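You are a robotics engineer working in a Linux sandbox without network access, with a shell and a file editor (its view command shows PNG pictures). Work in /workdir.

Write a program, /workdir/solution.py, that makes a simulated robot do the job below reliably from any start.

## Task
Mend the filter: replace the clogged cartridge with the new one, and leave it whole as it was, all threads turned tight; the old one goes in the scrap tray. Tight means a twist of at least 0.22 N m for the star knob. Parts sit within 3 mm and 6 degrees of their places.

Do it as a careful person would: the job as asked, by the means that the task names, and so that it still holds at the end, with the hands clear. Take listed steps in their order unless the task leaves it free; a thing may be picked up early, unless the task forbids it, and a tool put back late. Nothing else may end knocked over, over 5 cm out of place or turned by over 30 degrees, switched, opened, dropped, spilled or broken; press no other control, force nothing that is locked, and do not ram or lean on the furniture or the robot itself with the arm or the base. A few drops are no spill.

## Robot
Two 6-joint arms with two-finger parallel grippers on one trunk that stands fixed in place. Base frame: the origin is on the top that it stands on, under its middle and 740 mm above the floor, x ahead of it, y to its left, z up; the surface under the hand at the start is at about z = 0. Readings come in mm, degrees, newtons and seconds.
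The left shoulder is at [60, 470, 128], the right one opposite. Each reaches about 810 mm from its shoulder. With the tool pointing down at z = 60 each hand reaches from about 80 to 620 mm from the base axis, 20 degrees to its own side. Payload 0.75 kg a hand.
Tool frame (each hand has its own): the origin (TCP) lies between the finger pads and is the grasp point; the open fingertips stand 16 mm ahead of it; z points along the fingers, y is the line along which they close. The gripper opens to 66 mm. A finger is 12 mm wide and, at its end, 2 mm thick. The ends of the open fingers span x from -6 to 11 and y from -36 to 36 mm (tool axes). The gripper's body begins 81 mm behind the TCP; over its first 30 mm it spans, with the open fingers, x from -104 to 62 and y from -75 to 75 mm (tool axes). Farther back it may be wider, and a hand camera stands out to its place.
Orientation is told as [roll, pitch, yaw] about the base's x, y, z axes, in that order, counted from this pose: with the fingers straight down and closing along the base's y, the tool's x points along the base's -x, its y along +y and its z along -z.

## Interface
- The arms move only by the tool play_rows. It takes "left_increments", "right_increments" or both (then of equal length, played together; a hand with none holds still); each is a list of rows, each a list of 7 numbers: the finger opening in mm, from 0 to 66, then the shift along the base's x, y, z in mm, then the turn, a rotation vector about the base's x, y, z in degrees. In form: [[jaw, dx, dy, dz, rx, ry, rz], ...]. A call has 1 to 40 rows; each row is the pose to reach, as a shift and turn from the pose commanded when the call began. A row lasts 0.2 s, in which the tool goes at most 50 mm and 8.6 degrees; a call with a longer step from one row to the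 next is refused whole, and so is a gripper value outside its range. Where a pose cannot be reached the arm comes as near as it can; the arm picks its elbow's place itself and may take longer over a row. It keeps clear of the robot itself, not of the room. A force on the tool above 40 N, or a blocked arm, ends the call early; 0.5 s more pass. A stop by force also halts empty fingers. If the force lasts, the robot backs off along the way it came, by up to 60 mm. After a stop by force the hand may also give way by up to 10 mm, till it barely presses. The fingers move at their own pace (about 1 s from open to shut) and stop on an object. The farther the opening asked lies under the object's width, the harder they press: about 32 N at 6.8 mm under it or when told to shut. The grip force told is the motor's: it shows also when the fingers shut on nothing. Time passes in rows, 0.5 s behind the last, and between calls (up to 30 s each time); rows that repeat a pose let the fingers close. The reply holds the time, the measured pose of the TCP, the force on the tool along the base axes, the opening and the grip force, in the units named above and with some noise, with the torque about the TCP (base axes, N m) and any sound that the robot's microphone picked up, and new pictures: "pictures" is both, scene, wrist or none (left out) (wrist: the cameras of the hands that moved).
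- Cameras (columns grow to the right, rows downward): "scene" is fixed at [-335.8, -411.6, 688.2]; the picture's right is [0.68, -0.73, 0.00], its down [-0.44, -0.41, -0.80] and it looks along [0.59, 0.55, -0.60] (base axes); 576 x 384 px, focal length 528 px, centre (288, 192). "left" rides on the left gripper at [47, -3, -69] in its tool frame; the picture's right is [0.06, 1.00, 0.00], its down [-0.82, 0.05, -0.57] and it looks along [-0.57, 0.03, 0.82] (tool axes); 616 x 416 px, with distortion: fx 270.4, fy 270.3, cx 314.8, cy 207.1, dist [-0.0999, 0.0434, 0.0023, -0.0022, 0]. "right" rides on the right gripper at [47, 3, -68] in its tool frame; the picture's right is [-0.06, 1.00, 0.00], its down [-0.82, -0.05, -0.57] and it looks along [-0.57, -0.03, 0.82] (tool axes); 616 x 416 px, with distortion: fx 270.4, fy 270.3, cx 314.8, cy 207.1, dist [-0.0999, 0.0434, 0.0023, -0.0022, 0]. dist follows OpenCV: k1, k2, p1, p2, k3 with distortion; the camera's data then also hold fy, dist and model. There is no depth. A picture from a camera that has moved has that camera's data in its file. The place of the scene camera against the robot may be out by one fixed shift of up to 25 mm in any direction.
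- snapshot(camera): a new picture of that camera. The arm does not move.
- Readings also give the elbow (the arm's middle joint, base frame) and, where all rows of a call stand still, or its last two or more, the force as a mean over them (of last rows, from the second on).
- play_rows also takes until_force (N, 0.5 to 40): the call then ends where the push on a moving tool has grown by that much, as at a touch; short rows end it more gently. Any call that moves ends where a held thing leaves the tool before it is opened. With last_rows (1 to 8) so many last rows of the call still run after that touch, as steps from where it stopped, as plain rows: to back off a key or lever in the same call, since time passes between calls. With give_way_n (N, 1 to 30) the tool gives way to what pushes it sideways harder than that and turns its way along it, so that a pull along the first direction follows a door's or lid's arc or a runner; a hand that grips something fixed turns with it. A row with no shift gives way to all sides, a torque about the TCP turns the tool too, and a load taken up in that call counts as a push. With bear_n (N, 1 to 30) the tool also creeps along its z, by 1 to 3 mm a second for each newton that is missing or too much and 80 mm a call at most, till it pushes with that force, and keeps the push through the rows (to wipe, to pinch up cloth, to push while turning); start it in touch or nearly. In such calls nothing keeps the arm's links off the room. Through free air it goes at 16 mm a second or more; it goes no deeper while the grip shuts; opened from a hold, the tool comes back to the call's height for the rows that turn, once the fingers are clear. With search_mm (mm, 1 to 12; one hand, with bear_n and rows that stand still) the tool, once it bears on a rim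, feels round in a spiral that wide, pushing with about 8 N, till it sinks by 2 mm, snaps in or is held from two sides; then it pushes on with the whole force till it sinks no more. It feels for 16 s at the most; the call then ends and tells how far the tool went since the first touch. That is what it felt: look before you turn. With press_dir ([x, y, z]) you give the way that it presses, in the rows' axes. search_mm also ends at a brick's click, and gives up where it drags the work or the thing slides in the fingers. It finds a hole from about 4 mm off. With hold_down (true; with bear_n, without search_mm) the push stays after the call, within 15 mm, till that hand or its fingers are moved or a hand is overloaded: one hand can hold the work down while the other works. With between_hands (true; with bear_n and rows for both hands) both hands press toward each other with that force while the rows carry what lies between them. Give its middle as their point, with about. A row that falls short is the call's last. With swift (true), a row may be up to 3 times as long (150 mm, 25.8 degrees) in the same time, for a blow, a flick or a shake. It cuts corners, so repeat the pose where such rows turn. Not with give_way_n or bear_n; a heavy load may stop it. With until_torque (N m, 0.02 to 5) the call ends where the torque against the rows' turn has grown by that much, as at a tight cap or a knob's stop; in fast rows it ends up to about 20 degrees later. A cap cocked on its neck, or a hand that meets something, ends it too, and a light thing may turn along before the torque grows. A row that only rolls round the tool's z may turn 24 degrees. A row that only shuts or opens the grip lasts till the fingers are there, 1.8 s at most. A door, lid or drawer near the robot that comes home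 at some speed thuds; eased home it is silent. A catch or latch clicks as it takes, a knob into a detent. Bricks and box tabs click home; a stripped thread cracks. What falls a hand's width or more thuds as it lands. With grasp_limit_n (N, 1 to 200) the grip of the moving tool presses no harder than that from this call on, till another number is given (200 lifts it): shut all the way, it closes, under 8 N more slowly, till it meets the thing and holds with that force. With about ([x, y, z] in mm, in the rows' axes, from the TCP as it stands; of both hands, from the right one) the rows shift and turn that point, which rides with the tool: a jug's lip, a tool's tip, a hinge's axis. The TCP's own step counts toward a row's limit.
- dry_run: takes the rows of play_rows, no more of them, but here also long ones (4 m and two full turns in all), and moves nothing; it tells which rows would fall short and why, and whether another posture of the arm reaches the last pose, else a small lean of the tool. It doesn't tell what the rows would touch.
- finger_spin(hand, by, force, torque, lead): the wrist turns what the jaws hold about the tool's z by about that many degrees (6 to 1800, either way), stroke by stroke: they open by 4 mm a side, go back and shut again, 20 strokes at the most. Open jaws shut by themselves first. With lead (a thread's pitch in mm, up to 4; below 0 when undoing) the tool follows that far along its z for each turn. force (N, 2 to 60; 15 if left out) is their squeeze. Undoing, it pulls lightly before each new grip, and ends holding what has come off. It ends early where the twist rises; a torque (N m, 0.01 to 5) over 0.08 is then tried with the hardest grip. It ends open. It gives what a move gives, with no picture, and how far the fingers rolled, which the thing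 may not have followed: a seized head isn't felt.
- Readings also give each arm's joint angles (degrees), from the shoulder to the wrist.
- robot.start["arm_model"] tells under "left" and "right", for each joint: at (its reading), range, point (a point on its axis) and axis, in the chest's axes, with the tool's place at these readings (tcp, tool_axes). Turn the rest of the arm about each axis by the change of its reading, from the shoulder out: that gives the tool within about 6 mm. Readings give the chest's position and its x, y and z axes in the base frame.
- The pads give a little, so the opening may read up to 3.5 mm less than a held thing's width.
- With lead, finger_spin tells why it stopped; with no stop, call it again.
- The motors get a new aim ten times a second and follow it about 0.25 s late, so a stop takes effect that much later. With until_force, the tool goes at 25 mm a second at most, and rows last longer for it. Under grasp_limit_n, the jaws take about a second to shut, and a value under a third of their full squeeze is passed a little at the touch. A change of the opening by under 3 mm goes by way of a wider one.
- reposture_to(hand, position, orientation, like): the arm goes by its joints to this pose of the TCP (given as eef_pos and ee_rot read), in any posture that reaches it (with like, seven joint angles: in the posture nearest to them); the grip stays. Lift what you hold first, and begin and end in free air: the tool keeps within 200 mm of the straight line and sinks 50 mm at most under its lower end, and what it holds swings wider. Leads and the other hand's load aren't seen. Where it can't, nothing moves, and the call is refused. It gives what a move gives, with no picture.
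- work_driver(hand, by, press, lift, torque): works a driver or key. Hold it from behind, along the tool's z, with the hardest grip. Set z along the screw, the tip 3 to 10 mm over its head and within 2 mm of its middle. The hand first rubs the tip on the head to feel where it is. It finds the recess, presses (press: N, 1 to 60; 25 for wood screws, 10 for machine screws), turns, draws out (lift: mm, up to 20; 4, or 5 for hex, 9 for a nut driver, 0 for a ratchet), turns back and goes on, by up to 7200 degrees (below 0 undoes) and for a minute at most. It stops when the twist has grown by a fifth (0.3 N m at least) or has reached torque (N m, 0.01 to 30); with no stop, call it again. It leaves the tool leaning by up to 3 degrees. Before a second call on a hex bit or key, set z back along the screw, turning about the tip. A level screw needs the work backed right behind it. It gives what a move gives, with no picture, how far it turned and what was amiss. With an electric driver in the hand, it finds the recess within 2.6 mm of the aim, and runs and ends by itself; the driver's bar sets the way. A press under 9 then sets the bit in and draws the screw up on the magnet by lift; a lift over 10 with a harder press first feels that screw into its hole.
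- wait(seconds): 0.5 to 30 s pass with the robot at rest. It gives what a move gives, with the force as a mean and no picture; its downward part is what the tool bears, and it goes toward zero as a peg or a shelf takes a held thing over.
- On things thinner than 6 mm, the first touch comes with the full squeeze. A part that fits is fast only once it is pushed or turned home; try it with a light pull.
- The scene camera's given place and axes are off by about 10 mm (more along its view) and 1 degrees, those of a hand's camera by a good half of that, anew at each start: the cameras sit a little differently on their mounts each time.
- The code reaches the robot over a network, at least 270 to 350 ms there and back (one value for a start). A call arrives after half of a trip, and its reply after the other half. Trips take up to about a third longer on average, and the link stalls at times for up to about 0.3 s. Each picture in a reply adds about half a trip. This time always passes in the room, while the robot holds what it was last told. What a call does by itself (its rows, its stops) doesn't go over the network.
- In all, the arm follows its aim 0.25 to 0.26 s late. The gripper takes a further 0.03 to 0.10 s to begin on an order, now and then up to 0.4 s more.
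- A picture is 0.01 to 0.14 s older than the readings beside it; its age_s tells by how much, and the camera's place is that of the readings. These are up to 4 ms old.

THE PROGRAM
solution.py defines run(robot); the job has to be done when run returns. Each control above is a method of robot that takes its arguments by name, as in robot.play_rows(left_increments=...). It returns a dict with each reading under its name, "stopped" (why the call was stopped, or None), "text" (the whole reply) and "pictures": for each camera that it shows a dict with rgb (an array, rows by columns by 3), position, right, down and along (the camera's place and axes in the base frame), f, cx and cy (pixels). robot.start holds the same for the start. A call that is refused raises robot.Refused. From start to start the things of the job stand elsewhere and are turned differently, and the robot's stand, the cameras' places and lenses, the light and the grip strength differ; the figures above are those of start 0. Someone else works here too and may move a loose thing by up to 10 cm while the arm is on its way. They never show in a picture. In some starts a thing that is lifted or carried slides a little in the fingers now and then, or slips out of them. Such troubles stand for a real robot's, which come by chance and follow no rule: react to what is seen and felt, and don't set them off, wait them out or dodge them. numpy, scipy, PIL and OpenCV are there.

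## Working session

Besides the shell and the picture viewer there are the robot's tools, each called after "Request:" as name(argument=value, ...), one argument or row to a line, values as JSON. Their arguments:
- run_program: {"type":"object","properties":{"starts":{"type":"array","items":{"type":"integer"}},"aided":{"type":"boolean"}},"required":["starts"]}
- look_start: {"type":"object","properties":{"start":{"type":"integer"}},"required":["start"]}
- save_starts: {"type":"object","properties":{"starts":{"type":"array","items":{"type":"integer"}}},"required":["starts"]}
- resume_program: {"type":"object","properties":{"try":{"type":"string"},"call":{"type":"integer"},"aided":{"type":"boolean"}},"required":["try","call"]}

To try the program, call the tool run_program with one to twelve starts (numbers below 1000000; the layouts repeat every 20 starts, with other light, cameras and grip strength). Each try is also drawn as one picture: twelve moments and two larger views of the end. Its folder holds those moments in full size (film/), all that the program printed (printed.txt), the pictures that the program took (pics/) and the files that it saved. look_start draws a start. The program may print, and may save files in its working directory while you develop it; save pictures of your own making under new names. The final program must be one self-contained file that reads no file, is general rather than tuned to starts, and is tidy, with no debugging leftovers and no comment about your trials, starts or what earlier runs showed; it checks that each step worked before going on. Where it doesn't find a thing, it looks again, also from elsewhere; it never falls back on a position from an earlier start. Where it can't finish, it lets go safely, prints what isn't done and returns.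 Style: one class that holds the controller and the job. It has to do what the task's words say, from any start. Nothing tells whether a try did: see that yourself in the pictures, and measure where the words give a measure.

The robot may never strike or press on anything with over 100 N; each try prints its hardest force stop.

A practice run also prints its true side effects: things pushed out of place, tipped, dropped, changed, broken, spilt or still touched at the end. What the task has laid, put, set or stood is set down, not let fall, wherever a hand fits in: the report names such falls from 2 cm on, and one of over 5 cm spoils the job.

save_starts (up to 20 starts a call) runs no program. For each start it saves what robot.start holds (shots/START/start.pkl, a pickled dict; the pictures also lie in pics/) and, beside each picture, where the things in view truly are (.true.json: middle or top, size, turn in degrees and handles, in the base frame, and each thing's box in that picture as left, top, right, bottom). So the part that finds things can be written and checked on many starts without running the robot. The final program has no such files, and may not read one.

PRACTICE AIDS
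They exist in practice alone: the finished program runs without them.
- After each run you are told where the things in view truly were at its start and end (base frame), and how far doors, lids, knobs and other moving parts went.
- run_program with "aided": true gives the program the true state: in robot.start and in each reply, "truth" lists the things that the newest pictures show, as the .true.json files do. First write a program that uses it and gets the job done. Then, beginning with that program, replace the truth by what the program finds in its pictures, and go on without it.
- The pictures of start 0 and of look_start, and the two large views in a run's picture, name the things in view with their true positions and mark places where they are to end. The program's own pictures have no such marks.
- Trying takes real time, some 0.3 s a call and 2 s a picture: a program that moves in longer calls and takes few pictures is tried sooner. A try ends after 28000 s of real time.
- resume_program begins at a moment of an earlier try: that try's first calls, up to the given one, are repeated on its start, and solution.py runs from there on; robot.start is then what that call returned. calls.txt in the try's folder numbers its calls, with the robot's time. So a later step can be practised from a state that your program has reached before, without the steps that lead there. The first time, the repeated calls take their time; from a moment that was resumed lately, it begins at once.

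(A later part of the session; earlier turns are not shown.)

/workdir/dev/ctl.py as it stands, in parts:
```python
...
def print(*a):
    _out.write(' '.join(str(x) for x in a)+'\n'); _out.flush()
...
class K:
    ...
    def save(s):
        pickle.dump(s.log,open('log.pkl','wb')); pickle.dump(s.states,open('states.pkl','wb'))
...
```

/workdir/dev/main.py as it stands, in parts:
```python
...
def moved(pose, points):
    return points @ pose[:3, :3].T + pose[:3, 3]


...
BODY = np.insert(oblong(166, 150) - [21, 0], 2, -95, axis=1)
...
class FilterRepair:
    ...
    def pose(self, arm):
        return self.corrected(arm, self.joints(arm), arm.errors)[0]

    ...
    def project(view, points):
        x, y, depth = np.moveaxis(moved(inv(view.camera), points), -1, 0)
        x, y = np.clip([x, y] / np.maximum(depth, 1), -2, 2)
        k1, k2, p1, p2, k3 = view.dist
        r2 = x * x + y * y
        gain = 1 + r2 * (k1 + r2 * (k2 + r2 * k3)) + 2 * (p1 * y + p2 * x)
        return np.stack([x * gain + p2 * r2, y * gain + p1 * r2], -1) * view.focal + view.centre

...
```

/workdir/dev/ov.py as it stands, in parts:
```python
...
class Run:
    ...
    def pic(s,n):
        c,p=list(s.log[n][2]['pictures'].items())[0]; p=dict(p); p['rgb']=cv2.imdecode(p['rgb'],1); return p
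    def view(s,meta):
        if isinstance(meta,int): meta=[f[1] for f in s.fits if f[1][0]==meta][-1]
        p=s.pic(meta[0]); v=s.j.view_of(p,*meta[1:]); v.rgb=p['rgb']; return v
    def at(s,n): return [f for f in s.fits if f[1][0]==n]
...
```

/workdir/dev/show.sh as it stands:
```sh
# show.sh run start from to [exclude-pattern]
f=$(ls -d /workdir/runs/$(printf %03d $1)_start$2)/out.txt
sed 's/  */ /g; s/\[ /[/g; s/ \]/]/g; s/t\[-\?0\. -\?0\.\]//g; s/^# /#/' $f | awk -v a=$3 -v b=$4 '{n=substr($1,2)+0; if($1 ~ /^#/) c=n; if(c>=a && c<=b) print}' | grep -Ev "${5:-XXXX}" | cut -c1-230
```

```bash
cd /workdir/dev; grep -n "DROP\|RAISED\|stopped" ../runs/027_start24/out.txt | sed 's/  */ /g' | cut -c1-160 | head; sh show.sh 27 24 115 215 "search|nudge" | head -90
```

```text
161:# 127 282s set_jaws RAISED RuntimeError it is not between the fingers
162:# 127 282s go RAISED RuntimeError it is not between the fingers
163:# 127 282s park RAISED RuntimeError it is not between the fingers
215: !! #142 stopped=stopped in row 9 (left hand): the force on the tool passed its limit at 62 N (the readings are from after the stop); the commanded pose is 
216:# 143 310s go RAISED RuntimeError the left arm was stopped: stopped in row 9 (left hand): the force on the tool passed its limit at 62 N (the readings are f
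217:# 143 310s approach RAISED RuntimeError the left arm was stopped: stopped in row 9 (left hand): the force on the tool passed its limit at 62 N (the readings
218:# 143 310s take RAISED RuntimeError the left arm was stopped: stopped in row 9 (left hand): the force on the tool passed its limit at 62 N (the readings are
219:# 143 310s set_right RAISED RuntimeError the left arm was stopped: stopped in row 9 (left hand): the force on the tool passed its limit at 62 N (the reading
220:# 143 310s pick_up RAISED RuntimeError the left arm was stopped: stopped in row 9 (left hand): the force on the tool passed its limit at 62 N (the readings 
221:# 143 310s park RAISED RuntimeError the left arm was stopped: stopped in row 9 (left hand): the force on the tool passed its limit at 62 N (the readings are
#115 251s set_jaws(left,0) -> [169. 49.5 176.6]t[0. 0.2]b-3 F[0.7 1.6 0.] Tz -0.02 w 37.1
#116 254s roll(left,240) -> [170.2 49.7 176.7]t[-0.1 0.2]b-123 F[1. -2.3 0.7] Tz 0.02 w 37.1
#117 256s go(left,[170.2 49.7 181.7]t[-0.1 0.2]b-123) -> [170.4 48.6 184.4]t[-0.1 0.4]b-123 F[-0.4 2.1 -2.9] Tz 0.00 w 37.1
#118 258s go(left,[170.4 48.6 195.3]t[-0.1 0.4]b-123) -> [170.2 47.9 197.2]t[-0.1 0.4]b-123 F[-0.2 0.5 -4.] Tz -0.02 w 37.1
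#119 258s check_hold(left) -> [170.5 47.8 169.1]t[-0.2 0.8]b57 TRUE [160. 48. 186.] sc 0.62 hold [-0.2 -0.2 28.1]t[0.3 -0.3]b180 F[-0.2 0.5 -4.]
#120 258s free_spot(left) -> [329. 527.1 0.]b12
#121 268s go(left,[170.4 48.1 206.1]t[-0.4 0.2]b105) -> [171.1 47.6 210.5]t[-0.7 0.6]b105 F[-0.3 2.2 -2.3] Tz 0.00 w 37.1
#122 270s go(left,[211. 171. 206.1]t[-0.4 0.1]b117) -> [209.8 170.3 205.6]t[-0.4 0.2]b117 F[2.6 -5.5 1.3] Tz 0.02 w 37.1
#123 272s go(left,[215. 183.2 138.1]t[-0.4 0.1]b118) -> [215.9 182.7 137.7]t[-0.3 -0.1]b119 F[-0.2 0.1 1.8] Tz 0.01 w 37.1
#124 276s go(left,[275.9 367.4 138.1]t[-0.4 -0.2]b155) -> [275.4 366.3 138.9]t[-0.3 -0.3]b155 F[2.9 -2.3 0.4] Tz 0.01 w 37.1
#125 278s go(left,[279.9 379.7 78.1]t[-0.4 -0.2]b158) -> [278.9 378. 78.4]t[-0.3 -0.1]b157 F[-0.1 -0.5 2.3] Tz 0.04 w 37.1
#127 282s set_jaws RAISED RuntimeError it is not between the fingers
#127 282s go RAISED RuntimeError it is not between the fingers
#127 282s park RAISED RuntimeError it is not between the fingers
#127 282s recover(left)
#128 283s ease(left) -> [316.3 485.2 79.8]t[-0.7 -0.4]b-178 F[-0.2 -0.2 -1.1] Tz -0.02 w 66.0
#129 284s set_jaws(left,66) -> [316.4 485.2 79.9]t[-0.7 -0.4]b-178 F[-0.2 -0.4 -1.2] Tz -0.02 w 66.0
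#130 286s go(left,[316.4 485.2 119.9]t[-0.7 -0.4]b-178) -> [316.3 485.4 120.8]t[-0.8 -0.5]b-178 F[0. 0.3 -2.6] Tz 0.01 w 66.0
#131 289s go(left,[316.4 485.2 205.]t[-0.7 -0.4]b-178) -> [317. 484.6 206.9]t[-0.8 -0.5]b-178 F[0.2 -0.2 -2.7] Tz 0.00 w 66.0
#132 290s park(left,knob)
#132 290s pick_up(left,knob)
#132 290s find(left,knob)
#133 292s go(left,[271.4 482.5 205.]b-177) -> [271.1 481.9 203.8]b-177 F[2.8 0.6 1.] Tz -0.01 w 66.0
#135 300s go(left,[219.6 411.4 205.]b160) -> [217.7 410.9 203.8]t[0.2 0.1]b160 F[3.3 -0.9 2.1] Tz -0.04 w 66.0
#136 300s has_way(left,[218.3 409.8 17.4]b-172,knob) -> False
#136 300s has_way(left,[218.3 409.8 17.4]b-172,knob) -> False
#136 300s has_way(left,[218.3 409.8 17.4]b128,knob) -> False
#136 300s has_way(left,[218.3 409.8 17.4]b-172,knob) -> False
#136 300s has_way(left,[218.3 409.8 17.4]b128,knob) -> False
#136 300s has_way(left,[218.3 409.8 17.4]b-112,knob) -> False
#136 300s has_way(left,[218.3 409.8 17.4]b68,knob) -> False
#136 300s has_way(left,[218.3 409.8 17.4]b-112,knob) -> False
#136 300s has_way(left,[218.3 409.8 17.4]b68,knob) -> False
#136 300s set_right(left,knob)
#136 300s has_way(left,[218.3 409.8 17.4]b-172,knob) -> False
#136 300s has_way(left,[218.3 409.8 17.4]b-112,knob) -> False
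#136 300s has_way(left,[218.3 409.8 17.4]b68,knob) -> False
#136 300s has_way(left,[218.3 409.8 17.4]b-52,knob) -> False
#136 300s has_way(left,[218.3 409.8 17.4]b8,knob) -> False
#136 300s has_way(left,[218.3 409.8 17.4]b8,knob) -> False
#136 300s has_way(left,[218.3 409.8 17.4]b68,knob) -> False
#136 300s has_way(left,[218.3 409.8 17.4]b-112,knob) -> False
#136 300s has_way(left,[218.3 409.8 17.4]b128,knob) -> False
#136 300s has_way(left,[218.3 409.8 17.4]b-172,knob) -> False
#136 300s has_way(left,[218.6 407.7 17.1]t[2.1 -14.7]b-172,knob) -> False
#137 300s has_way(left,[220.2 409. 17.1]t[13.8 -5.5]b-112,knob) -> False
#137 300s has_way(left,[216.4 410.5 17.1]t[-13.8 5.5]b68,knob) -> False
#137 300s has_way(left,[219.9 411.1 17.1]t[11.7 9.2]b-52,knob) -> False
#137 300s has_way(left,[218. 411.8 17.1]t[-2.1 14.7]b8,knob) -> False
#137 300s has_way(left,[218.6 407.7 17.1]t[2.1 -14.7]b8,knob) -> False
#138 300s has_way(left,[220.2 409. 17.1]t[13.8 -5.5]b68,knob) -> False
#138 300s has_way(left,[216.4 410.5 17.1]t[-13.8 5.5]b-112,knob) -> False
#138 300s has_way(left,[219.9 411.1 17.1]t[11.7 9.2]b128,knob) -> False
#139 300s has_way(left,[218. 411.8 17.1]t[-2.1 14.7]b-172,knob) -> True
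#139 300s take(left,knob,-150,[0. -2.1 26.7]t[-0. -14.8]b0)
#139 300s approach(left,knob,-150,[0. -2.1 26.7]t[-0. -14.8]b0)
#140 305s go(left,[218. 411.8 53.1]t[-2.1 14.7]b-172) -> [218.7 411.8 54.5]t[-2.5 14.6]b-172 F[0.3 -0.7 3.8] Tz -0.04 w 66.0
#141 305s align(left,[220.1 413. 54.5]t[-1.7 14.7]b-173) -> [218.7 411.8 54.5]t[-2.5 14.6]b-172 F[0.3 -0.7 3.8] Tz -0.04 w 66.0
 !! #142 stopped=stopped in row 9 (left hand): the force on the tool passed its limit at 62 N (the readings are from after the stop); the commanded pose is now the measured one heard=None
#143 310s go RAISED RuntimeError the left arm was stopped: stopped in row 9 (left hand): the force on the tool passed its limit at 62 N (the readings are from after the stop); the commanded pose is now the measured one
#143 310s approach RAISED RuntimeError the left arm was stopped: stopped in row 9 (left hand): the force on the tool passed its limit at 62 N (the readings are from after the stop); the commanded pose is now the measured one
#143 310s take RAISED RuntimeError the left arm was stopped: stopped in row 9 (left hand): the force on the tool passed its limit at 62 N (the readings are from after the stop); the commanded pose is now the measured one
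#143 310s set_right RAISED RuntimeError the left arm was stopped: stopped in row 9 (left hand): the force on the tool passed its limit at 62 N (the readings are from after the stop); the commanded pose is now the measured one
#143 310s pick_up RAISED RuntimeError the left arm was stopped: stopped in row 9 (left hand): the force on the tool passed its limit at 62 N (the readings are from after the stop); the commanded pose is now the measured one
#143 310s park RAISED RuntimeError the left arm was stopped: stopped in row 9 (left hand): the force on the tool passed its limit at 62 N (the readings are from after the stop); the commanded pose is now the measured one
#143 310s recover(left)
#144 311s ease(left) -> [220.3 413. 28.7]t[-2.4 14.7]b-172 F[-1. -1.4 -0.9] Tz -0.01 w 66.0
#145 312s set_jaws(left,66) -> [220.5 413.3 28.8]t[-2.5 14.8]b-172 F[-1.5 -1.6 -1.5] Tz 0.02 w 66.0
#146 314s go(left,[220.5 413.3 68.8]t[-2.5 14.8]b-172) -> [221.8 412.9 69.2]t[-2.4 14.8]b-172 F[0.2 -0.5 -3.5] Tz 0.04 w 66.0
#147 318s go(left,[220.5 413.3 205.]t[-2.5 14.8]b-172) -> [220.9 413.7 207.1]t[-3. 14.8]b-172 F[-0.1 -0.2 -2.6] Tz -0.01 w 66.0
#148 320s park(left,knob)
#148 320s pick_up(left,knob)
#148 320s find(left,knob)
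#149 323s go(left,[219.6 411.2 205.]b160) -> [220.1 411.3 207.4]t[-0.2 0.2]b160 F[-0.9 0.2 -2.1] Tz -0.02 w 66.0
#150 323s has_way(left,[218.1 409.8 17.3]b-174,knob) -> False
#150 323s has_way(left,[218.1 409.8 17.3]b-174,knob) -> False
#150 323s has_way(left,[218.1 409.8 17.3]b126,knob) -> False
#150 323s has_way(left,[218.1 409.8 17.3]b-174,knob) -> False
#150 323s has_way(left,[218.1 409.8 17.3]b126,knob) -> False
#150 323s has_way(left,[218.1 409.8 17.3]b-114,knob) -> False
#150 323s has_way(left,[218.1 409.8 17.3]b66,knob) -> False
#150 323s has_way(left,[218.1 409.8 17.3]b-114,knob) -> False
#150 323s has_way(left,[218.1 409.8 17.3]b66,knob) -> False
#150 323s set_right(left,knob)
#150 323s has_way(left,[218.1 409.8 17.3]b-174,knob) -> False
#150 323s has_way(left,[218.1 409.8 17.3]b-114,knob) -> False
#150 323s has_way(left,[218.1 409.8 17.3]b66,knob) -> False
#150 323s has_way(left,[218.1 409.8 17.3]b-54,knob) -> False
#150 323s has_way(left,[218.1 409.8 17.3]b6,knob) -> False
#150 323s has_way(left,[218.1 409.8 17.3]b6,knob) -> False
```

View /workdir/runs/027_start24/film.png

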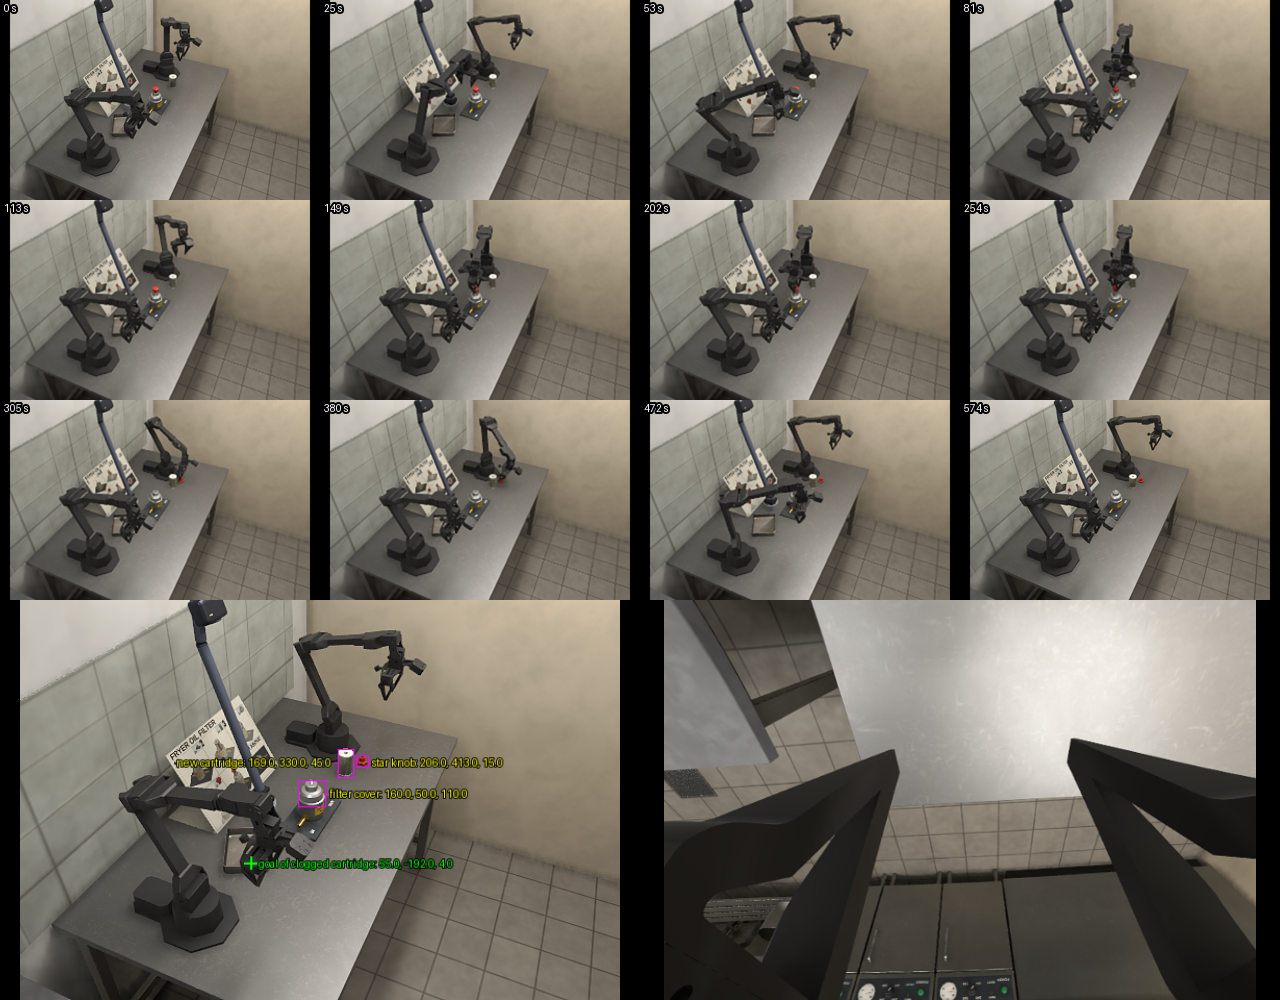

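```bash
cd /workdir/dev; for s in 19 23; do echo == $s; grep -n "RAISED" ../runs/027_start$s/out.txt | grep "install RAISED" | sed 's/  */ /g' | cut -c1-160 | head; done; sh show.sh 27 24 133 136 "has_way" | head -20; n=$(grep -n "install RAISED" ../runs/027_start23/out.txt | sed -n 2p | cut -d: -f1); sed -n $((n-30)),$((n+45))p ../runs/027_start23/out.txt | sed 's/  */ /g' | cut -c1-200
```

```text
== 19
676:# 440 989s install RAISED RuntimeError it is not between the fingers
826:# 491 1356s install RAISED LookupError the cover lies where the right hand cannot take it
944:# 535 1646s install RAISED LookupError the cover is not to be found
980:# 546 1693s install RAISED LookupError the cover lies where the right hand cannot take it
== 23
501:# 316 726s install RAISED RuntimeError it is not between the fingers
687:# 361 806s install RAISED LookupError the cover lies where the right hand cannot take it
729:# 386 874s install RAISED RuntimeError it sits badly in the fingers
782:# 416 956s install RAISED RuntimeError it is not where it was
822:# 432 1015s install RAISED RuntimeError it is not where it was
856:# 445 1056s install RAISED RuntimeError it is not where it was
1011:# 500 1464s install RAISED LookupError the cover is not to be found
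1141:# 548 1793s install RAISED LookupError the cover is not to be found
#133 292s go(left,[271.4 482.5 205.]b-177) -> [271.1 481.9 203.8]b-177 F[2.8 0.6 1.] Tz -0.01 w 66.0
#134 292s search(knob,[316.3 485.2 0.]t[-0.7 -0.4]b-178,120) -> (0.60,[219.4 411.5 -2.8]b7) TRUE [206. 413. 15.]
#134 292s search(knob,[316.3 485.2 0.]t[-0.7 -0.4]b-178,120) -> (0.47,[220.7 407.1 -1.8]t[-0.2 0.5]b36) TRUE [206. 413. 15.]
#134 292s search(knob,[316.3 485.2 0.]t[-0.7 -0.4]b-178,120) -> (0.22,[225.3 410.9 -1.2]b-141) TRUE [206. 413. 15.]
#134 292s search(knob,[316.3 485.2 0.]t[-0.7 -0.4]b-178,120) -> (0.18,[219.3 403.5 1.]t[0. -0.1]b99) TRUE [206. 413. 15.]
#135 300s go(left,[219.6 411.4 205.]b160) -> [217.7 410.9 203.8]t[0.2 0.1]b160 F[3.3 -0.9 2.1] Tz -0.04 w 66.0
#136 300s search(knob,[219.4 411.5 0.]b7,120) -> (0.79,[218.3 409.8 -9.6]t[-0.1 0.]b8) TRUE [206. 413. 15.]
#136 300s search(knob,[219.4 411.5 0.]b7,120) -> (0.54,[219.4 409.3 -1.7]t[-0.4 0.1]b36) TRUE [206. 413. 15.]
#136 300s set_right(left,knob)
# 361 806s has_way(right,[332.2 421.9 62.8]t[-17.9 16. ]b97,cover) -> False
# 361 806s has_way(right,[335.8 416.5 62.8]t[ 7.5 -22.8]b67,cover) -> False
# 361 806s has_way(right,[331.5 418.7 62.8]t[-22.8 -7.5]b-23,cover) -> False
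# 361 806s has_way(right,[332.1 417.7 62.8]t[-19.1 -14.6]b-102,cover) -> False
# 361 806s has_way(right,[336.8 417. 62.8]t[ 14.6 -19.1]b-12,cover) -> False
# 361 806s has_way(right,[338.1 420.1 62.8]t[23.8 3.1]b48,cover) -> False
# 361 806s has_way(right,[332.1 417.7 62.8]t[-19.1 -14.6]b78,cover) -> False
# 361 806s has_way(right,[336.8 417. 62.8]t[ 14.6 -19.1]b168,cover) -> False
# 361 806s has_way(right,[332.1 420.5 63. ]t[-18.7 5.8]b-17,cover) -> False
# 361 806s has_way(right,[337.3 418.9 63. ]t[18.7 -5.8]b163,cover) -> False
# 361 806s has_way(right,[332.7 417.9 63. ]t[-14.4 -13.3]b43,cover) -> False
# 361 806s has_way(right,[335.3 417. 63. ]t[ 4.4 -19.1]b103,cover) -> False
# 361 806s has_way(right,[332.1 420.5 63. ]t[-18.7 5.8]b163,cover) -> False
# 361 806s has_way(right,[337.3 418.9 63. ]t[18.7 -5.8]b-17,cover) -> False
# 361 806s has_way(right,[332.7 417.9 63. ]t[-14.4 -13.3]b-137,cover) -> False
# 361 806s has_way(right,[335.3 417. 63. ]t[ 4.4 -19.1]b-77,cover) -> False
# 361 806s has_way(right,[336.8 417. 62.8]t[ 14.6 -19.1]b168,cover) -> False
# 361 806s has_way(right,[331.4 419.3 62.8]t[-23.8 -3.1]b48,cover) -> False
# 361 806s has_way(right,[333.4 416.6 62.8]t[ -9.2 -22.2]b108,cover) -> False
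# 361 806s has_way(right,[336.8 417. 62.8]t[ 14.6 -19.1]b-12,cover) -> False
# 361 806s has_way(right,[331.4 419.3 62.8]t[-23.8 -3.1]b-132,cover) -> False
# 361 806s has_way(right,[333.4 416.6 62.8]t[ -9.2 -22.2]b-72,cover) -> False
# 361 806s has_way(right,[331.5 418.7 62.8]t[-22.8 -7.5]b-23,cover) -> False
# 361 806s has_way(right,[334. 416.4 62.8]t[ -4.9 -23.5]b37,cover) -> False
# 361 806s has_way(right,[337.2 417.5 62.8]t[ 17.9 -16. ]b97,cover) -> False
# 361 806s has_way(right,[331.5 418.7 62.8]t[-22.8 -7.5]b157,cover) -> False
# 361 806s has_way(right,[334. 416.4 62.8]t[ -4.9 -23.5]b-143,cover) -> False
# 361 806s has_way(right,[337.2 417.5 62.8]t[ 17.9 -16. ]b-83,cover) -> False
# 361 806s set_right RAISED LookupError the cover lies where the right hand cannot take it
# 361 806s pick_up RAISED LookupError the cover lies where the right hand cannot take it
# 361 806s install RAISED LookupError the cover lies where the right hand cannot take it
# 361 806s recover(left)
# 362 816s ease(left) -> [280.4 470.4 287.6]t[0. 0.1]b180 F[-0.5 -0.3 -1.9] Tz 0.04 w 65.9
# 363 817s set_jaws(left,66) -> [280.4 470.4 287.7]t[0. 0.1]b180 F[-0.8 -0.2 -2.2] Tz 0.00 w 65.9
# 364 819s go(left,[280.4 470.4 287.7]t[0. 0.1]b180) -> [280.4 470.4 287.8]t[0. 0.1]b180 F[-0.1 -0.8 -0.9] Tz 0.00 w 65.9
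# 366 822s go(right,[210.6 13.2 250. ]t[0.1 0. ]b-107) -> [210.5 14.3 247.9]t[0. 0.]b-107 F[ -3.9 -10.2 -5.5] Tz 0.02 w 65.9
# 367 828s go(right,[ 280. -470.1 290. ]t[-0. -0.]b180) -> [ 279.7 -468.8 291.3]t[-0.1 -0.3]b-180 F[-2.4 0.3 -3. ] Tz 0.02 w 65.9
# 367 828s install(left,cover)
# 367 828s in_filter(left,cover)
# 367 828s find(left,filter,filter)
# 368 835s go(left,[182.7 20.2 205. ]t[-0. 0.]b105) -> [184.7 19.9 204.4]t[-0.1 -0. ]b105 F[-2.4 7.4 -2.7] Tz 0.01 w 65.9
# 369 835s search(filter,[188. 0.9 0. ]t[0. 0.]b180,120) -> (0.33,[201.1 3.5 -0.3]t[ 0.4 -0.3]b1) TRUE [190. 0. 78.]
# 369 835s search(filter,[188. 0.9 0. ]t[0. 0.]b180,120) -> (0.71,[201.1 3.9 -0.2]t[-0.2 0. ]b1) TRUE [190. 0. 78.]
# 369 835s search(filter,[188. 0.9 0. ]t[0. 0.]b180,120) -> (0.61,[201.1 4.3 0. ]t[0. 0.]b1) TRUE [190. 0. 78.]
# 370 839s go(left,[195.3 23.1 205. ]t[-0. 0.]b107) -> [195.3 22.7 206. ]t[0.2 0.1]b107 F[-1.6 6.4 -3.8] Tz -0.01 w 65.9
# 371 839s search(filter,[201.1 3.9 0. ]t[-0.2 0. ]b1,120) -> (0.33,[201. 2.8 -1.1]t[ 0.1 -0.2]b1) TRUE [190. 0. 78.]
# 371 839s search(filter,[201.1 3.9 0. ]t[-0.2 0. ]b1,120) -> (0.70,[201. 3.7 -0. ]t[-0.2 0.1]b1) TRUE [190. 0. 78.]
# 371 839s search(filter,[201.1 3.9 0. ]t[-0.2 0. ]b1,120) -> (0.56,[200.9 4. 0.2]t[0. 0.]b1) TRUE [190. 0. 78.]
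# 371 839s search(cover,[200.7 3.8 77. ]t[-0.2 0.1]b1,10) -> (0.33,[197.9 12.4 75.8]t[ 0. -0.2]b-1) TRUE [339. 420. 33.]
# 371 839s locate_rod((new cartridge)) -> 0.67 [200.9 3.8 0.1]t[0. 0.]b1 TRUE [190. 0. 78.]
# 371 839s pick_up(left,cover)
# 371 839s find(left,cover)
# 372 848s go(left,[290.5 427.8 205. ]t[-0. 0.]b170) -> [288.7 428.8 204.5]t[ 0.3 -0.2]b170 F[ 1.2 -1. 0.1] Tz -0.01 w 65.9
# 373 848s search(cover,[334.7 419.7 0. ]t[-0.1 -0.4]b-9,120) -> (0.74,[342.5 424.9 1.5]t[0.2 0.3]b-0) TRUE [339. 420. 33.]
# 373 848s search(cover,[334.7 419.7 0. ]t[-0.1 -0.4]b-9,120) -> (0.48,[329.8 426.4 0. ]t[ 0.2 -0.1]b1) TRUE [339. 420. 33.]
# 374 848s has_way(left,[342.5 424.9 65.5]t[-0. 0.]b171,cover) -> True
# 374 848s take(left,cover,0,[ 0. 0. 64.]t[-0. -0.]b180)
# 374 848s approach(left,cover,0,[ 0. 0. 64.]t[-0. -0.]b180)
# 375 852s go(left,[342.5 424.9 201. ]t[-0. 0.]b171) -> [344.2 423.1 201.9]t[-0.3 0.1]b171 F[-3.2 -0.2 -2.8] Tz 0.00 w 65.9
# 376 854s go(left,[342.5 424.9 99.5]t[-0. 0.]b171) -> [342.9 424.7 99.6]t[-0.2 -0.1]b171 F[ 0.2 -0.2 2.4] Tz 0.00 w 65.9
# 377 854s search(cover,[342.5 424.9 1.5]t[0.2 0.3]b-0,10) -> (0.74,[343.1 425.3 1.4]t[0. 0.4]b0) TRUE [339. 420. 33.]
# 377 854s align(left,[343.1 425.3 99.6]t[-0. 0.]b171) -> [342.9 424.7 99.6]t[-0.2 -0.1]b171 F[ 0.2 -0.2 2.4] Tz 0.00 w 65.9
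# 378 858s go(left,[343.1 425.3 65.4]t[-0. 0.]b171) -> [343.2 425.1 66.4]t[-0. 0.2]b171 F[0.1 0.3 3.1] Tz -0.02 w 65.9
# 379 858s search(cover,[343.1 425.3 1.4]t[0. 0.4]b0,10) -> (0.68,[343. 425.5 1.6]t[-0. 0.4]b0) TRUE [339. 420. 33.]
# 379 858s align(left,[343. 425.5 65.6]t[-0. 0.]b171) -> [343.2 425.1 66.4]t[-0. 0.2]b171 F[0.1 0.3 3.1] Tz -0.02 w 65.9
# 380 860s set_jaws(left,0) -> [342.8 426. 64.5]t[-0. 0.1]b172 F[-0.4 1.1 1.5] Tz 0.03 w 39.3
# 381 862s go(left,[342.8 426. 112.9]t[-0. 0.1]b172) -> [342.5 425.7 112. ]t[0.5 0.1]b171 F[ 1.1 -0.1 -6.2] Tz -0.03 w 39.3
# 382 862s check_hold(left) -> [341.7 424.3 48.6]t[0.5 0.5]b-9 TRUE [338. 418. 80.] sc 0.59 hold [ 0. -1.4 63.4]t[-0. -0.5]b-180 F[ 1.1 -0.1 -6.2]
# 383 869s go(left,[248.6 144.3 113.4]t[-0.4 -0.3]b120) -> [263.9 155.3 118.4]t[-1.2 -1. ]b121 F[ 0. 13.2 10.1] Tz -0.06 w 38.4
# 384 871s go(left,[245. 133.5 241.4]t[-0.4 -0.3]b119) -> [244.8 133. 240.7]t[-0.2 -0.4]b119 F[-2.3 5.4 -5.6] Tz 0.04 w 38.4
# 385 874s go(left,[201.7 3.9 241.4]t[-0.4 -0.2]b107) -> [203.1 4.3 239.1]t[-0.5 -0.6]b107 F[-2.6 8.7 -6.5] Tz 0.00 w 38.4
# 386 874s check_hold RAISED RuntimeError it sits badly in the fingers
# 386 874s install RAISED RuntimeError it sits badly in the fingers
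# 386 874s recover(left)
# 387 877s ease(left) -> [203.2 3.9 239.2]t[-0.5 -0.5]b107 F[ 2.1 -5.3 1.4] Tz -0.05 w 38.4
# 388 879s go(left,[203.2 3.9 239.2]t[-0.5 -0.5]b107) -> [203.2 3.9 239.1]t[-0.5 -0.6]b107 F[ 1.9 -5.2 1.2] Tz -0.03 w 38.4
```

```bash
cd /workdir/dev; cat > t27.py <<'E'
from ov import *
import collections
Z=collections.defaultdict(list); C=[]
for run in (20,25,26,27):
  for d in sorted(glob.glob(f'/workdir/runs/{run:03d}_start*')):
    st=d.split('start')[1]; R=Run(run,st); j=R.j
    for f in R.fits:
        if f[0]!='search' or 'scene' in R.log[f[1][0]][2]['pictures']: continue
        th,around,reach=f[2]; sc,pose=f[4]
        if sc>0.55 and abs(around[2,3])<1e-6 and np.allclose(th.lie,np.eye(4)) and th.name not in('filter','tray'):
            Z[th.name,run<26].append((round(pose[2,3],1),run,st,f[1][0],round(sc,2)))
    if run>=25 and R.states:
        out=[]
        for n,(nm,k,o) in enumerate(R.log):
            if nm!='play_rows': continue
            S=[s for s in R.states if s[0]<=n]
            if not S: continue
            vars(j).update(S[-1][1])
            for arm in j.arms:
                r=k.get(arm.name+'_increments')
                if r and len(r)==1 and r[0][0]==0 and abs(r[0][6])<1:
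                    j.now=o; p=j.pose(arm); body=moved(p,BODY)
                    pts=j.clutter.data[25:]
                    if len(pts): out.append((round(cKDTree(pts).query(body[:,:2]-body[:,2:]*[.42,0])[0].min()),p[:3,3].round().tolist()))
        print(run,st,sorted(out)[:2])
for k,v in Z.items():
    v.sort(); print(k,len(v),v[:5],v[-3:])
E
python t27.py | cut -c1-330
```

```text
Traceback (most recent call last):
  File "/workdir/dev/t27.py", line 10, in <module>
    if sc>0.55 and abs(around[2,3])<1e-6 and np.allclose(th.lie,np.eye(4)) and th.name not in('filter','tray'):
                                                         ^^^^^^
AttributeError: 'types.SimpleNamespace' object has no attribute 'lie'
```

```bash
cd /workdir/dev; sh show.sh 27 19 480 491 "nudge" | head -30; python ov.py 27:24:136 27:19:489 27:12:150 27:10:290
```

```text
#480 1269s search(cover,[199.7 8. 0.]b-0,120) -> (0.14,[211.7 38.8 -0.3]t[0. 0.3]b-2) TRUE [441. -408. 34.]
#480 1269s search(cover,[199.7 8. 0.]b-0,120) -> (0.17,[216.7 26.5 -1.]t[0.1 -0.2]b135) TRUE [441. -408. 34.]
#480 1269s search(cover,[199.7 8. 85.]b-0,120) -> (0.29,[188.7 -21.3 86.]b101) TRUE [441. -408. 34.]
#480 1269s search(cover,[199.7 8. 0.]b-0,120) -> (0.25,[205.3 15.4 -0.2]t[0.1 0.]b0) TRUE [441. -408. 34.]
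#480 1269s search(cover,[199.7 8. 0.]b-0,120) -> (0.35,[222.4 64.3 2.5]t[0.1 0.2]b-111) TRUE [441. -408. 34.]
#481 1279s go(right,[206.8 13.2 205.]b-107) -> [206.7 14.9 202.6]t[-0.2 0.3]b-107 F[-2.4 -8. -3.4] Tz 0.03 w 65.9
#482 1279s search(cover,[222.4 64.3 0.]t[0.1 0.2]b-111,120) -> (0.20,[202. 14. 0.5]t[0. 0.1]b4) TRUE [441. -408. 34.]
#482 1279s search(cover,[222.4 64.3 0.]t[0.1 0.2]b-111,120) -> (0.21,[205.7 23. -0.1]t[0.1 0.3]b-111) TRUE [441. -408. 34.]
#482 1279s search(cover,[222.4 64.3 85.]t[0.1 0.2]b-111,120) -> (0.23,[181.6 -19.2 84.1]t[-0.2 -0.]b2) TRUE [441. -408. 34.]
#482 1279s search(cover,[222.4 64.3 0.]t[0.1 0.2]b-111,120) -> (0.34,[196.6 4.8 3.4]t[-0. 0.1]b-0) TRUE [441. -408. 34.]
#482 1279s search(cover,[222.4 64.3 0.]t[0.1 0.2]b-111,120) -> (0.33,[188.9 37. -0.7]t[-0.1 0.2]b-71) TRUE [441. -408. 34.]
#483 1290s go(right,[206.7 14.9 250.]t[-0.2 0.3]b-107) -> [207.3 14.8 246.9]t[-0.2 0.2]b-107 F[-3.2 -9.5 -4.7] Tz 0.01 w 65.9
#484 1296s go(right,[227.3 -440.5 300.]b-170) -> [227.6 -439.5 299.2]t[0. -0.3]b-170 F[1.7 1.1 -0.7] Tz 0.05 w 65.9
#485 1296s search(cover,[286.4 -430.1 0.]b10,200) -> (0.17,[433.7 -413.2 -1.2]t[0.1 0.]b-5) TRUE [441. -408. 34.]
#485 1296s search(cover,[286.4 -430.1 0.]b10,200) -> (0.20,[422.4 -414.5 1.8]t[-0.1 -0.]b37) TRUE [441. -408. 34.]
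#485 1296s search(cover,[286.4 -430.1 85.]b10,200) -> (0.26,[335.9 -353.2 85.7]b89) TRUE [441. -408. 34.]
#485 1296s search(cover,[286.4 -430.1 0.]b10,200) -> (0.20,[406.7 -292. -0.9]t[0.1 -0.]b0) TRUE [441. -408. 34.]
#485 1296s search(cover,[286.4 -430.1 0.]b10,200) -> (0.36,[464. -429.5 -1.7]b162) TRUE [441. -408. 34.]
#486 1317s go(right,[404.3 -435.4 300.]b-174) -> [404.5 -436.6 301.6]t[-0. 0.2]b-174 F[-4.2 -0.1 -3.4] Tz -0.02 w 65.9
#487 1317s search(cover,[464. -429.5 0.]b162,200) -> (0.08,[317.8 -335.1 -0.2]b0) TRUE [441. -408. 34.]
#487 1317s search(cover,[464. -429.5 0.]b162,200) -> (0.13,[451.8 -430.5 0.2]t[0. -0.1]b-160) TRUE [441. -408. 34.]
#487 1317s search(cover,[464. -429.5 85.]b162,200) -> (0.25,[662.8 -531.2 84.9]b-171) TRUE [441. -408. 34.]
#487 1317s search(cover,[464. -429.5 0.]b162,200) -> (0.18,[437.1 -427.8 -0.4]b2) TRUE [441. -408. 34.]
#487 1317s search(cover,[464. -429.5 0.]b162,200) -> (0.39,[421.1 -409.8 -4.7]t[0.5 -0.1]b-13) TRUE [441. -408. 34.]
#488 1336s go(right,[361.9 -419.7 300.]b-171) -> [361.7 -419.5 298.7]t[-0.1 -0.3]b-171 F[4.8 0.6 3.5] Tz 0.00 w 65.9
#489 1336s search(cover,[421.1 -409.8 0.]t[0.5 -0.1]b-13,200) -> (0.14,[410.7 -230.4 0.5]t[-0.1 0.1]b0) TRUE [441. -408. 34.]
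#489 1336s search(cover,[421.1 -409.8 0.]t[0.5 -0.1]b-13,200) -> (0.19,[435. -416.4 0.1]t[0.1 -0.1]b-55) TRUE [441. -408. 34.]
#489 1336s search(cover,[421.1 -409.8 85.]t[0.5 -0.1]b-13,200) -> (0.20,[379.8 -320.8 82.8]b4) TRUE [441. -408. 34.]
#489 1336s search(cover,[421.1 -409.8 0.]t[0.5 -0.1]b-13,200) -> (0.19,[447.4 -430.2 -0.9]t[0.1 0.]b0) TRUE [441. -408. 34.]
#489 1336s search(cover,[421.1 -409.8 0.]t[0.5 -0.1]b-13,200) -> (0.31,[421.1 -410. -3.7]t[0.4 -0.1]b-13) TRUE [441. -408. 34.]
```

View /tmp/a.png

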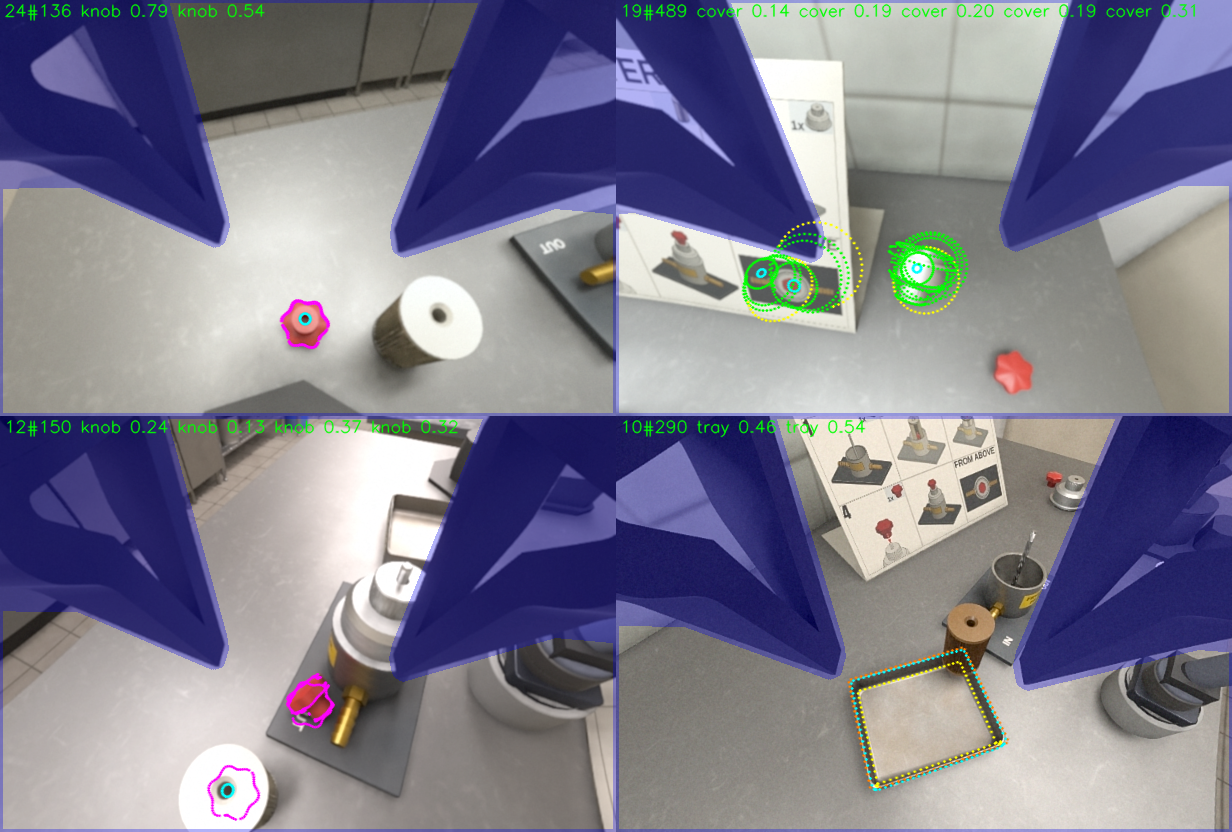

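```bash
cd /workdir/dev; sed -i 's/for run in (20,25,26,27)/for run in (25,26,27)/' t27.py; python t27.py | cut -c1-330
```

```text
25 56 [(55, [282.0, -292.0, 62.0]), (141, [186.0, 0.0, 140.0])]
25 57 [(62, [249.0, -259.0, 63.0]), (98, [340.0, -529.0, 27.0])]
25 58 [(18, [315.0, -342.0, 65.0]), (121, [199.0, 6.0, 108.0])]
25 59 [(6, [344.0, -441.0, 62.0]), (112, [339.0, -530.0, 25.0])]
25 60 [(65, [315.0, -341.0, 63.0]), (118, [215.0, -259.0, 81.0])]
25 61 [(53, [290.0, -303.0, 63.0]), (94, [340.0, -530.0, 26.0])]
25 62 [(172, [247.0, -55.0, 144.0]), (184, [211.0, -255.0, 63.0])]
25 63 [(58, [327.0, -364.0, 66.0]), (140, [213.0, -241.0, 81.0])]
25 65 [(26, [335.0, -397.0, 62.0]), (29, [232.0, -220.0, 81.0])]
25 66 [(36, [262.0, -268.0, 64.0]), (118, [341.0, -529.0, 27.0])]
25 67 [(23, [313.0, -340.0, 60.0]), (128, [134.0, -52.0, 139.0])]
25 68 [(1, [311.0, -366.0, 62.0]), (82, [161.0, -266.0, 80.0])]
26 10 [(173, [250.0, -54.0, 166.0]), (175, [249.0, -54.0, 170.0])]
26 11 [(113, [186.0, 2.0, 175.0]), (114, [186.0, 2.0, 172.0])]
26 12 [(373, [153.0, 46.0, 167.0]), (374, [154.0, 46.0, 170.0])]
26 13 [(33, [304.0, -375.0, 62.0]), (34, [257.0, -230.0, 79.0])]
26 14 [(185, [153.0, 97.0, 177.0]), (186, [151.0, 97.0, 167.0])]
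26 15 [(41, [269.0, -206.0, 64.0]), (63, [254.0, -254.0, 79.0])]
26 16 [(76, [340.0, -425.0, 62.0]), (141, [186.0, 2.0, 142.0])]
26 17 [(19, [265.0, 137.0, 33.0]), (49, [305.0, 547.0, 31.0])]
26 18 [(38, [251.0, -164.0, 27.0]), (153, [183.0, 5.0, 170.0])]
26 19 [(143, [197.0, -5.0, 169.0]), (143, [197.0, -5.0, 169.0])]
26 20 [(38, [301.0, -275.0, 64.0]), (83, [341.0, -411.0, 64.0])]
26 9 [(37, [201.0, -298.0, 28.0]), (84, [341.0, -530.0, 29.0])]
27 10 [(13, [381.0, -138.0, 35.0]), (87, [249.0, -54.0, 168.0])]
27 11 [(18, [265.0, -256.0, 83.0]), (47, [219.0, -97.0, 92.0])]
27 12 [(374, [154.0, 46.0, 168.0]), (375, [153.0, 47.0, 170.0])]
27 17 [(92, [250.0, 282.0, 37.0]), (110, [342.0, 501.0, 31.0])]
27 18 [(131, [185.0, 4.0, 104.0]), (131, [199.0, 6.0, 141.0])]
27 19 [(27, [344.0, -456.0, 61.0]), (52, [341.0, 504.0, 34.0])]
27 21 [(46, [246.0, -467.0, 20.0]), (123, [309.0, -514.0, 27.0])]
27 22 [(64, [492.0, -279.0, 29.0]), (171, [245.0, -58.0, 142.0])]
27 23 [(85, [358.0, -540.0, 26.0]), (104, [345.0, -520.0, 29.0])]
27 24 [(357, [170.0, 49.0, 170.0]), (358, [170.0, 49.0, 172.0])]
('new cartridge', True) 35 [(np.float64(-1.6), 25, '68', 203, 0.78), (np.float64(-1.5), 25, '65', 194, 0.73), (np.float64(-1.2), 25, '65', 40, 0.73), (np.float64(-1.1), 25, '58', 44, 0.77), (np.float64(-1.0), 25, '57', 194, 0.78)] [(np.float64(0.3), 25, '60', 209, 0.71), (np.float64(0.5), 25, '66', 214, 0.75), (np.float64(0.8), 
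('clogged cartridge', True) 12 [(np.float64(1.1), 25, '65', 187, 0.64), (np.float64(1.2), 25, '67', 197, 0.72), (np.float64(1.3), 25, '57', 187, 0.65), (np.float64(1.3), 25, '61', 197, 0.65), (np.float64(1.5), 25, '60', 200, 0.66)] [(np.float64(3.3), 25, '62', 200, 0.69), (np.float64(3.9), 25, '68', 196, 0.65), (np.float64(4.1),
('cover', True) 16 [(np.float64(-0.4), 25, '68', 251, 0.73), (np.float64(-0.2), 25, '62', 255, 0.72), (np.float64(-0.2), 25, '68', 238, 0.72), (np.float64(0.0), 25, '62', 242, 0.72), (np.float64(0.0), 25, '65', 228, 0.74)] [(np.float64(1.1), 25, '60', 248, 0.75), (np.float64(1.5), 25, '58', 247, 0.75), (np.float64(2.0), 25, '63'
('knob', True) 14 [(np.float64(-2.4), 25, '67', 291, 0.82), (np.float64(-2.3), 25, '68', 287, 0.81), (np.float64(-2.1), 25, '59', 261, 0.81), (np.float64(-2.1), 25, '67', 276, 0.83), (np.float64(-2.0), 25, '62', 290, 0.81)] [(np.float64(0.8), 25, '60', 284, 0.83), (np.float64(0.8), 25, '67', 289, 0.87), (np.float64(1.0), 25, '58
('new cartridge', False) 62 [(np.float64(-2.2), 26, '13', 467, 0.73), (np.float64(-1.8), 26, '13', 42, 0.73), (np.float64(-1.8), 27, '22', 348, 0.74), (np.float64(-1.4), 26, '13', 40, 0.75), (np.float64(-1.3), 26, '17', 42, 0.79)] [(np.float64(0.8), 27, '11', 44, 0.76), (np.float64(1.3), 27, '11', 42, 0.78), (np.float64(5.5), 27
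('knob', False) 56 [(np.float64(-10.9), 26, '13', 179, 0.85), (np.float64(-10.8), 26, '13', 130, 0.85), (np.float64(-10.3), 27, '24', 192, 0.81), (np.float64(-10.2), 27, '24', 170, 0.81), (np.float64(-9.7), 27, '24', 150, 0.82)] [(np.float64(1.3), 26, '18', 178, 0.81), (np.float64(1.5), 27, '23', 179, 0.81), (np.float64(1.9), 27
('clogged cartridge', False) 21 [(np.float64(-1.9), 26, '17', 353, 0.58), (np.float64(-1.3), 27, '18', 297, 0.67), (np.float64(-1.0), 27, '18', 295, 0.67), (np.float64(-0.6), 27, '18', 309, 0.58), (np.float64(-0.3), 27, '18', 302, 0.69)] [(np.float64(3.6), 26, '13', 460, 0.65), (np.float64(3.7), 27, '19', 381, 0.67), (np.float64
('cover', False) 14 [(np.float64(-0.3), 26, '16', 395, 0.74), (np.float64(-0.2), 26, '13', 504, 0.72), (np.float64(-0.2), 27, '19', 427, 0.71), (np.float64(-0.1), 26, '15', 246, 0.75), (np.float64(-0.0), 26, '13', 525, 0.74)] [(np.float64(0.8), 26, '20', 289, 0.74), (np.float64(1.0), 26, '15', 244, 0.64), (np.float64(1.5), 27, '
```

```bash
cd /workdir/dev; python - <<'E'
from ov import *
R=Run(27,19)
ims=[]
for n in (485,487,489):
    im=R.pic(n)['rgb']; F=R.at(n); v=R.view(n)
    c=R.j.project(v,np.array([441.,-412,34])).astype(int)
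    a=im[max(c[1]-60,0):c[1]+60,c[0]-60:c[0]+60][::-1,::-1]
    ims.append(cv2.resize(a,(420,420),interpolation=cv2.INTER_CUBIC))
    print([t for t in R.log[n][2]['truth'] if 'cover' in t['name']])
Image.fromarray(np.hstack(ims)).save('/tmp/a.png')
E
```

```text
[{'name': 'filter cover', 'centre': [441.0, -408.0, 34.0], 'size': [88.0, 88.0, 65.0], 'yaw': -97.0, 'tilt': 121, 'foot_top_z': [-28.0, 95.0]}]
[{'name': 'filter cover', 'centre': [441.0, -408.0, 34.0], 'size': [88.0, 88.0, 65.0], 'yaw': -97.0, 'tilt': 121, 'foot_top_z': [-28.0, 95.0]}]
[{'name': 'filter cover', 'centre': [441.0, -408.0, 34.0], 'size': [88.0, 88.0, 65.0], 'yaw': -97.0, 'tilt': 121, 'foot_top_z': [-28.0, 95.0]}]
```

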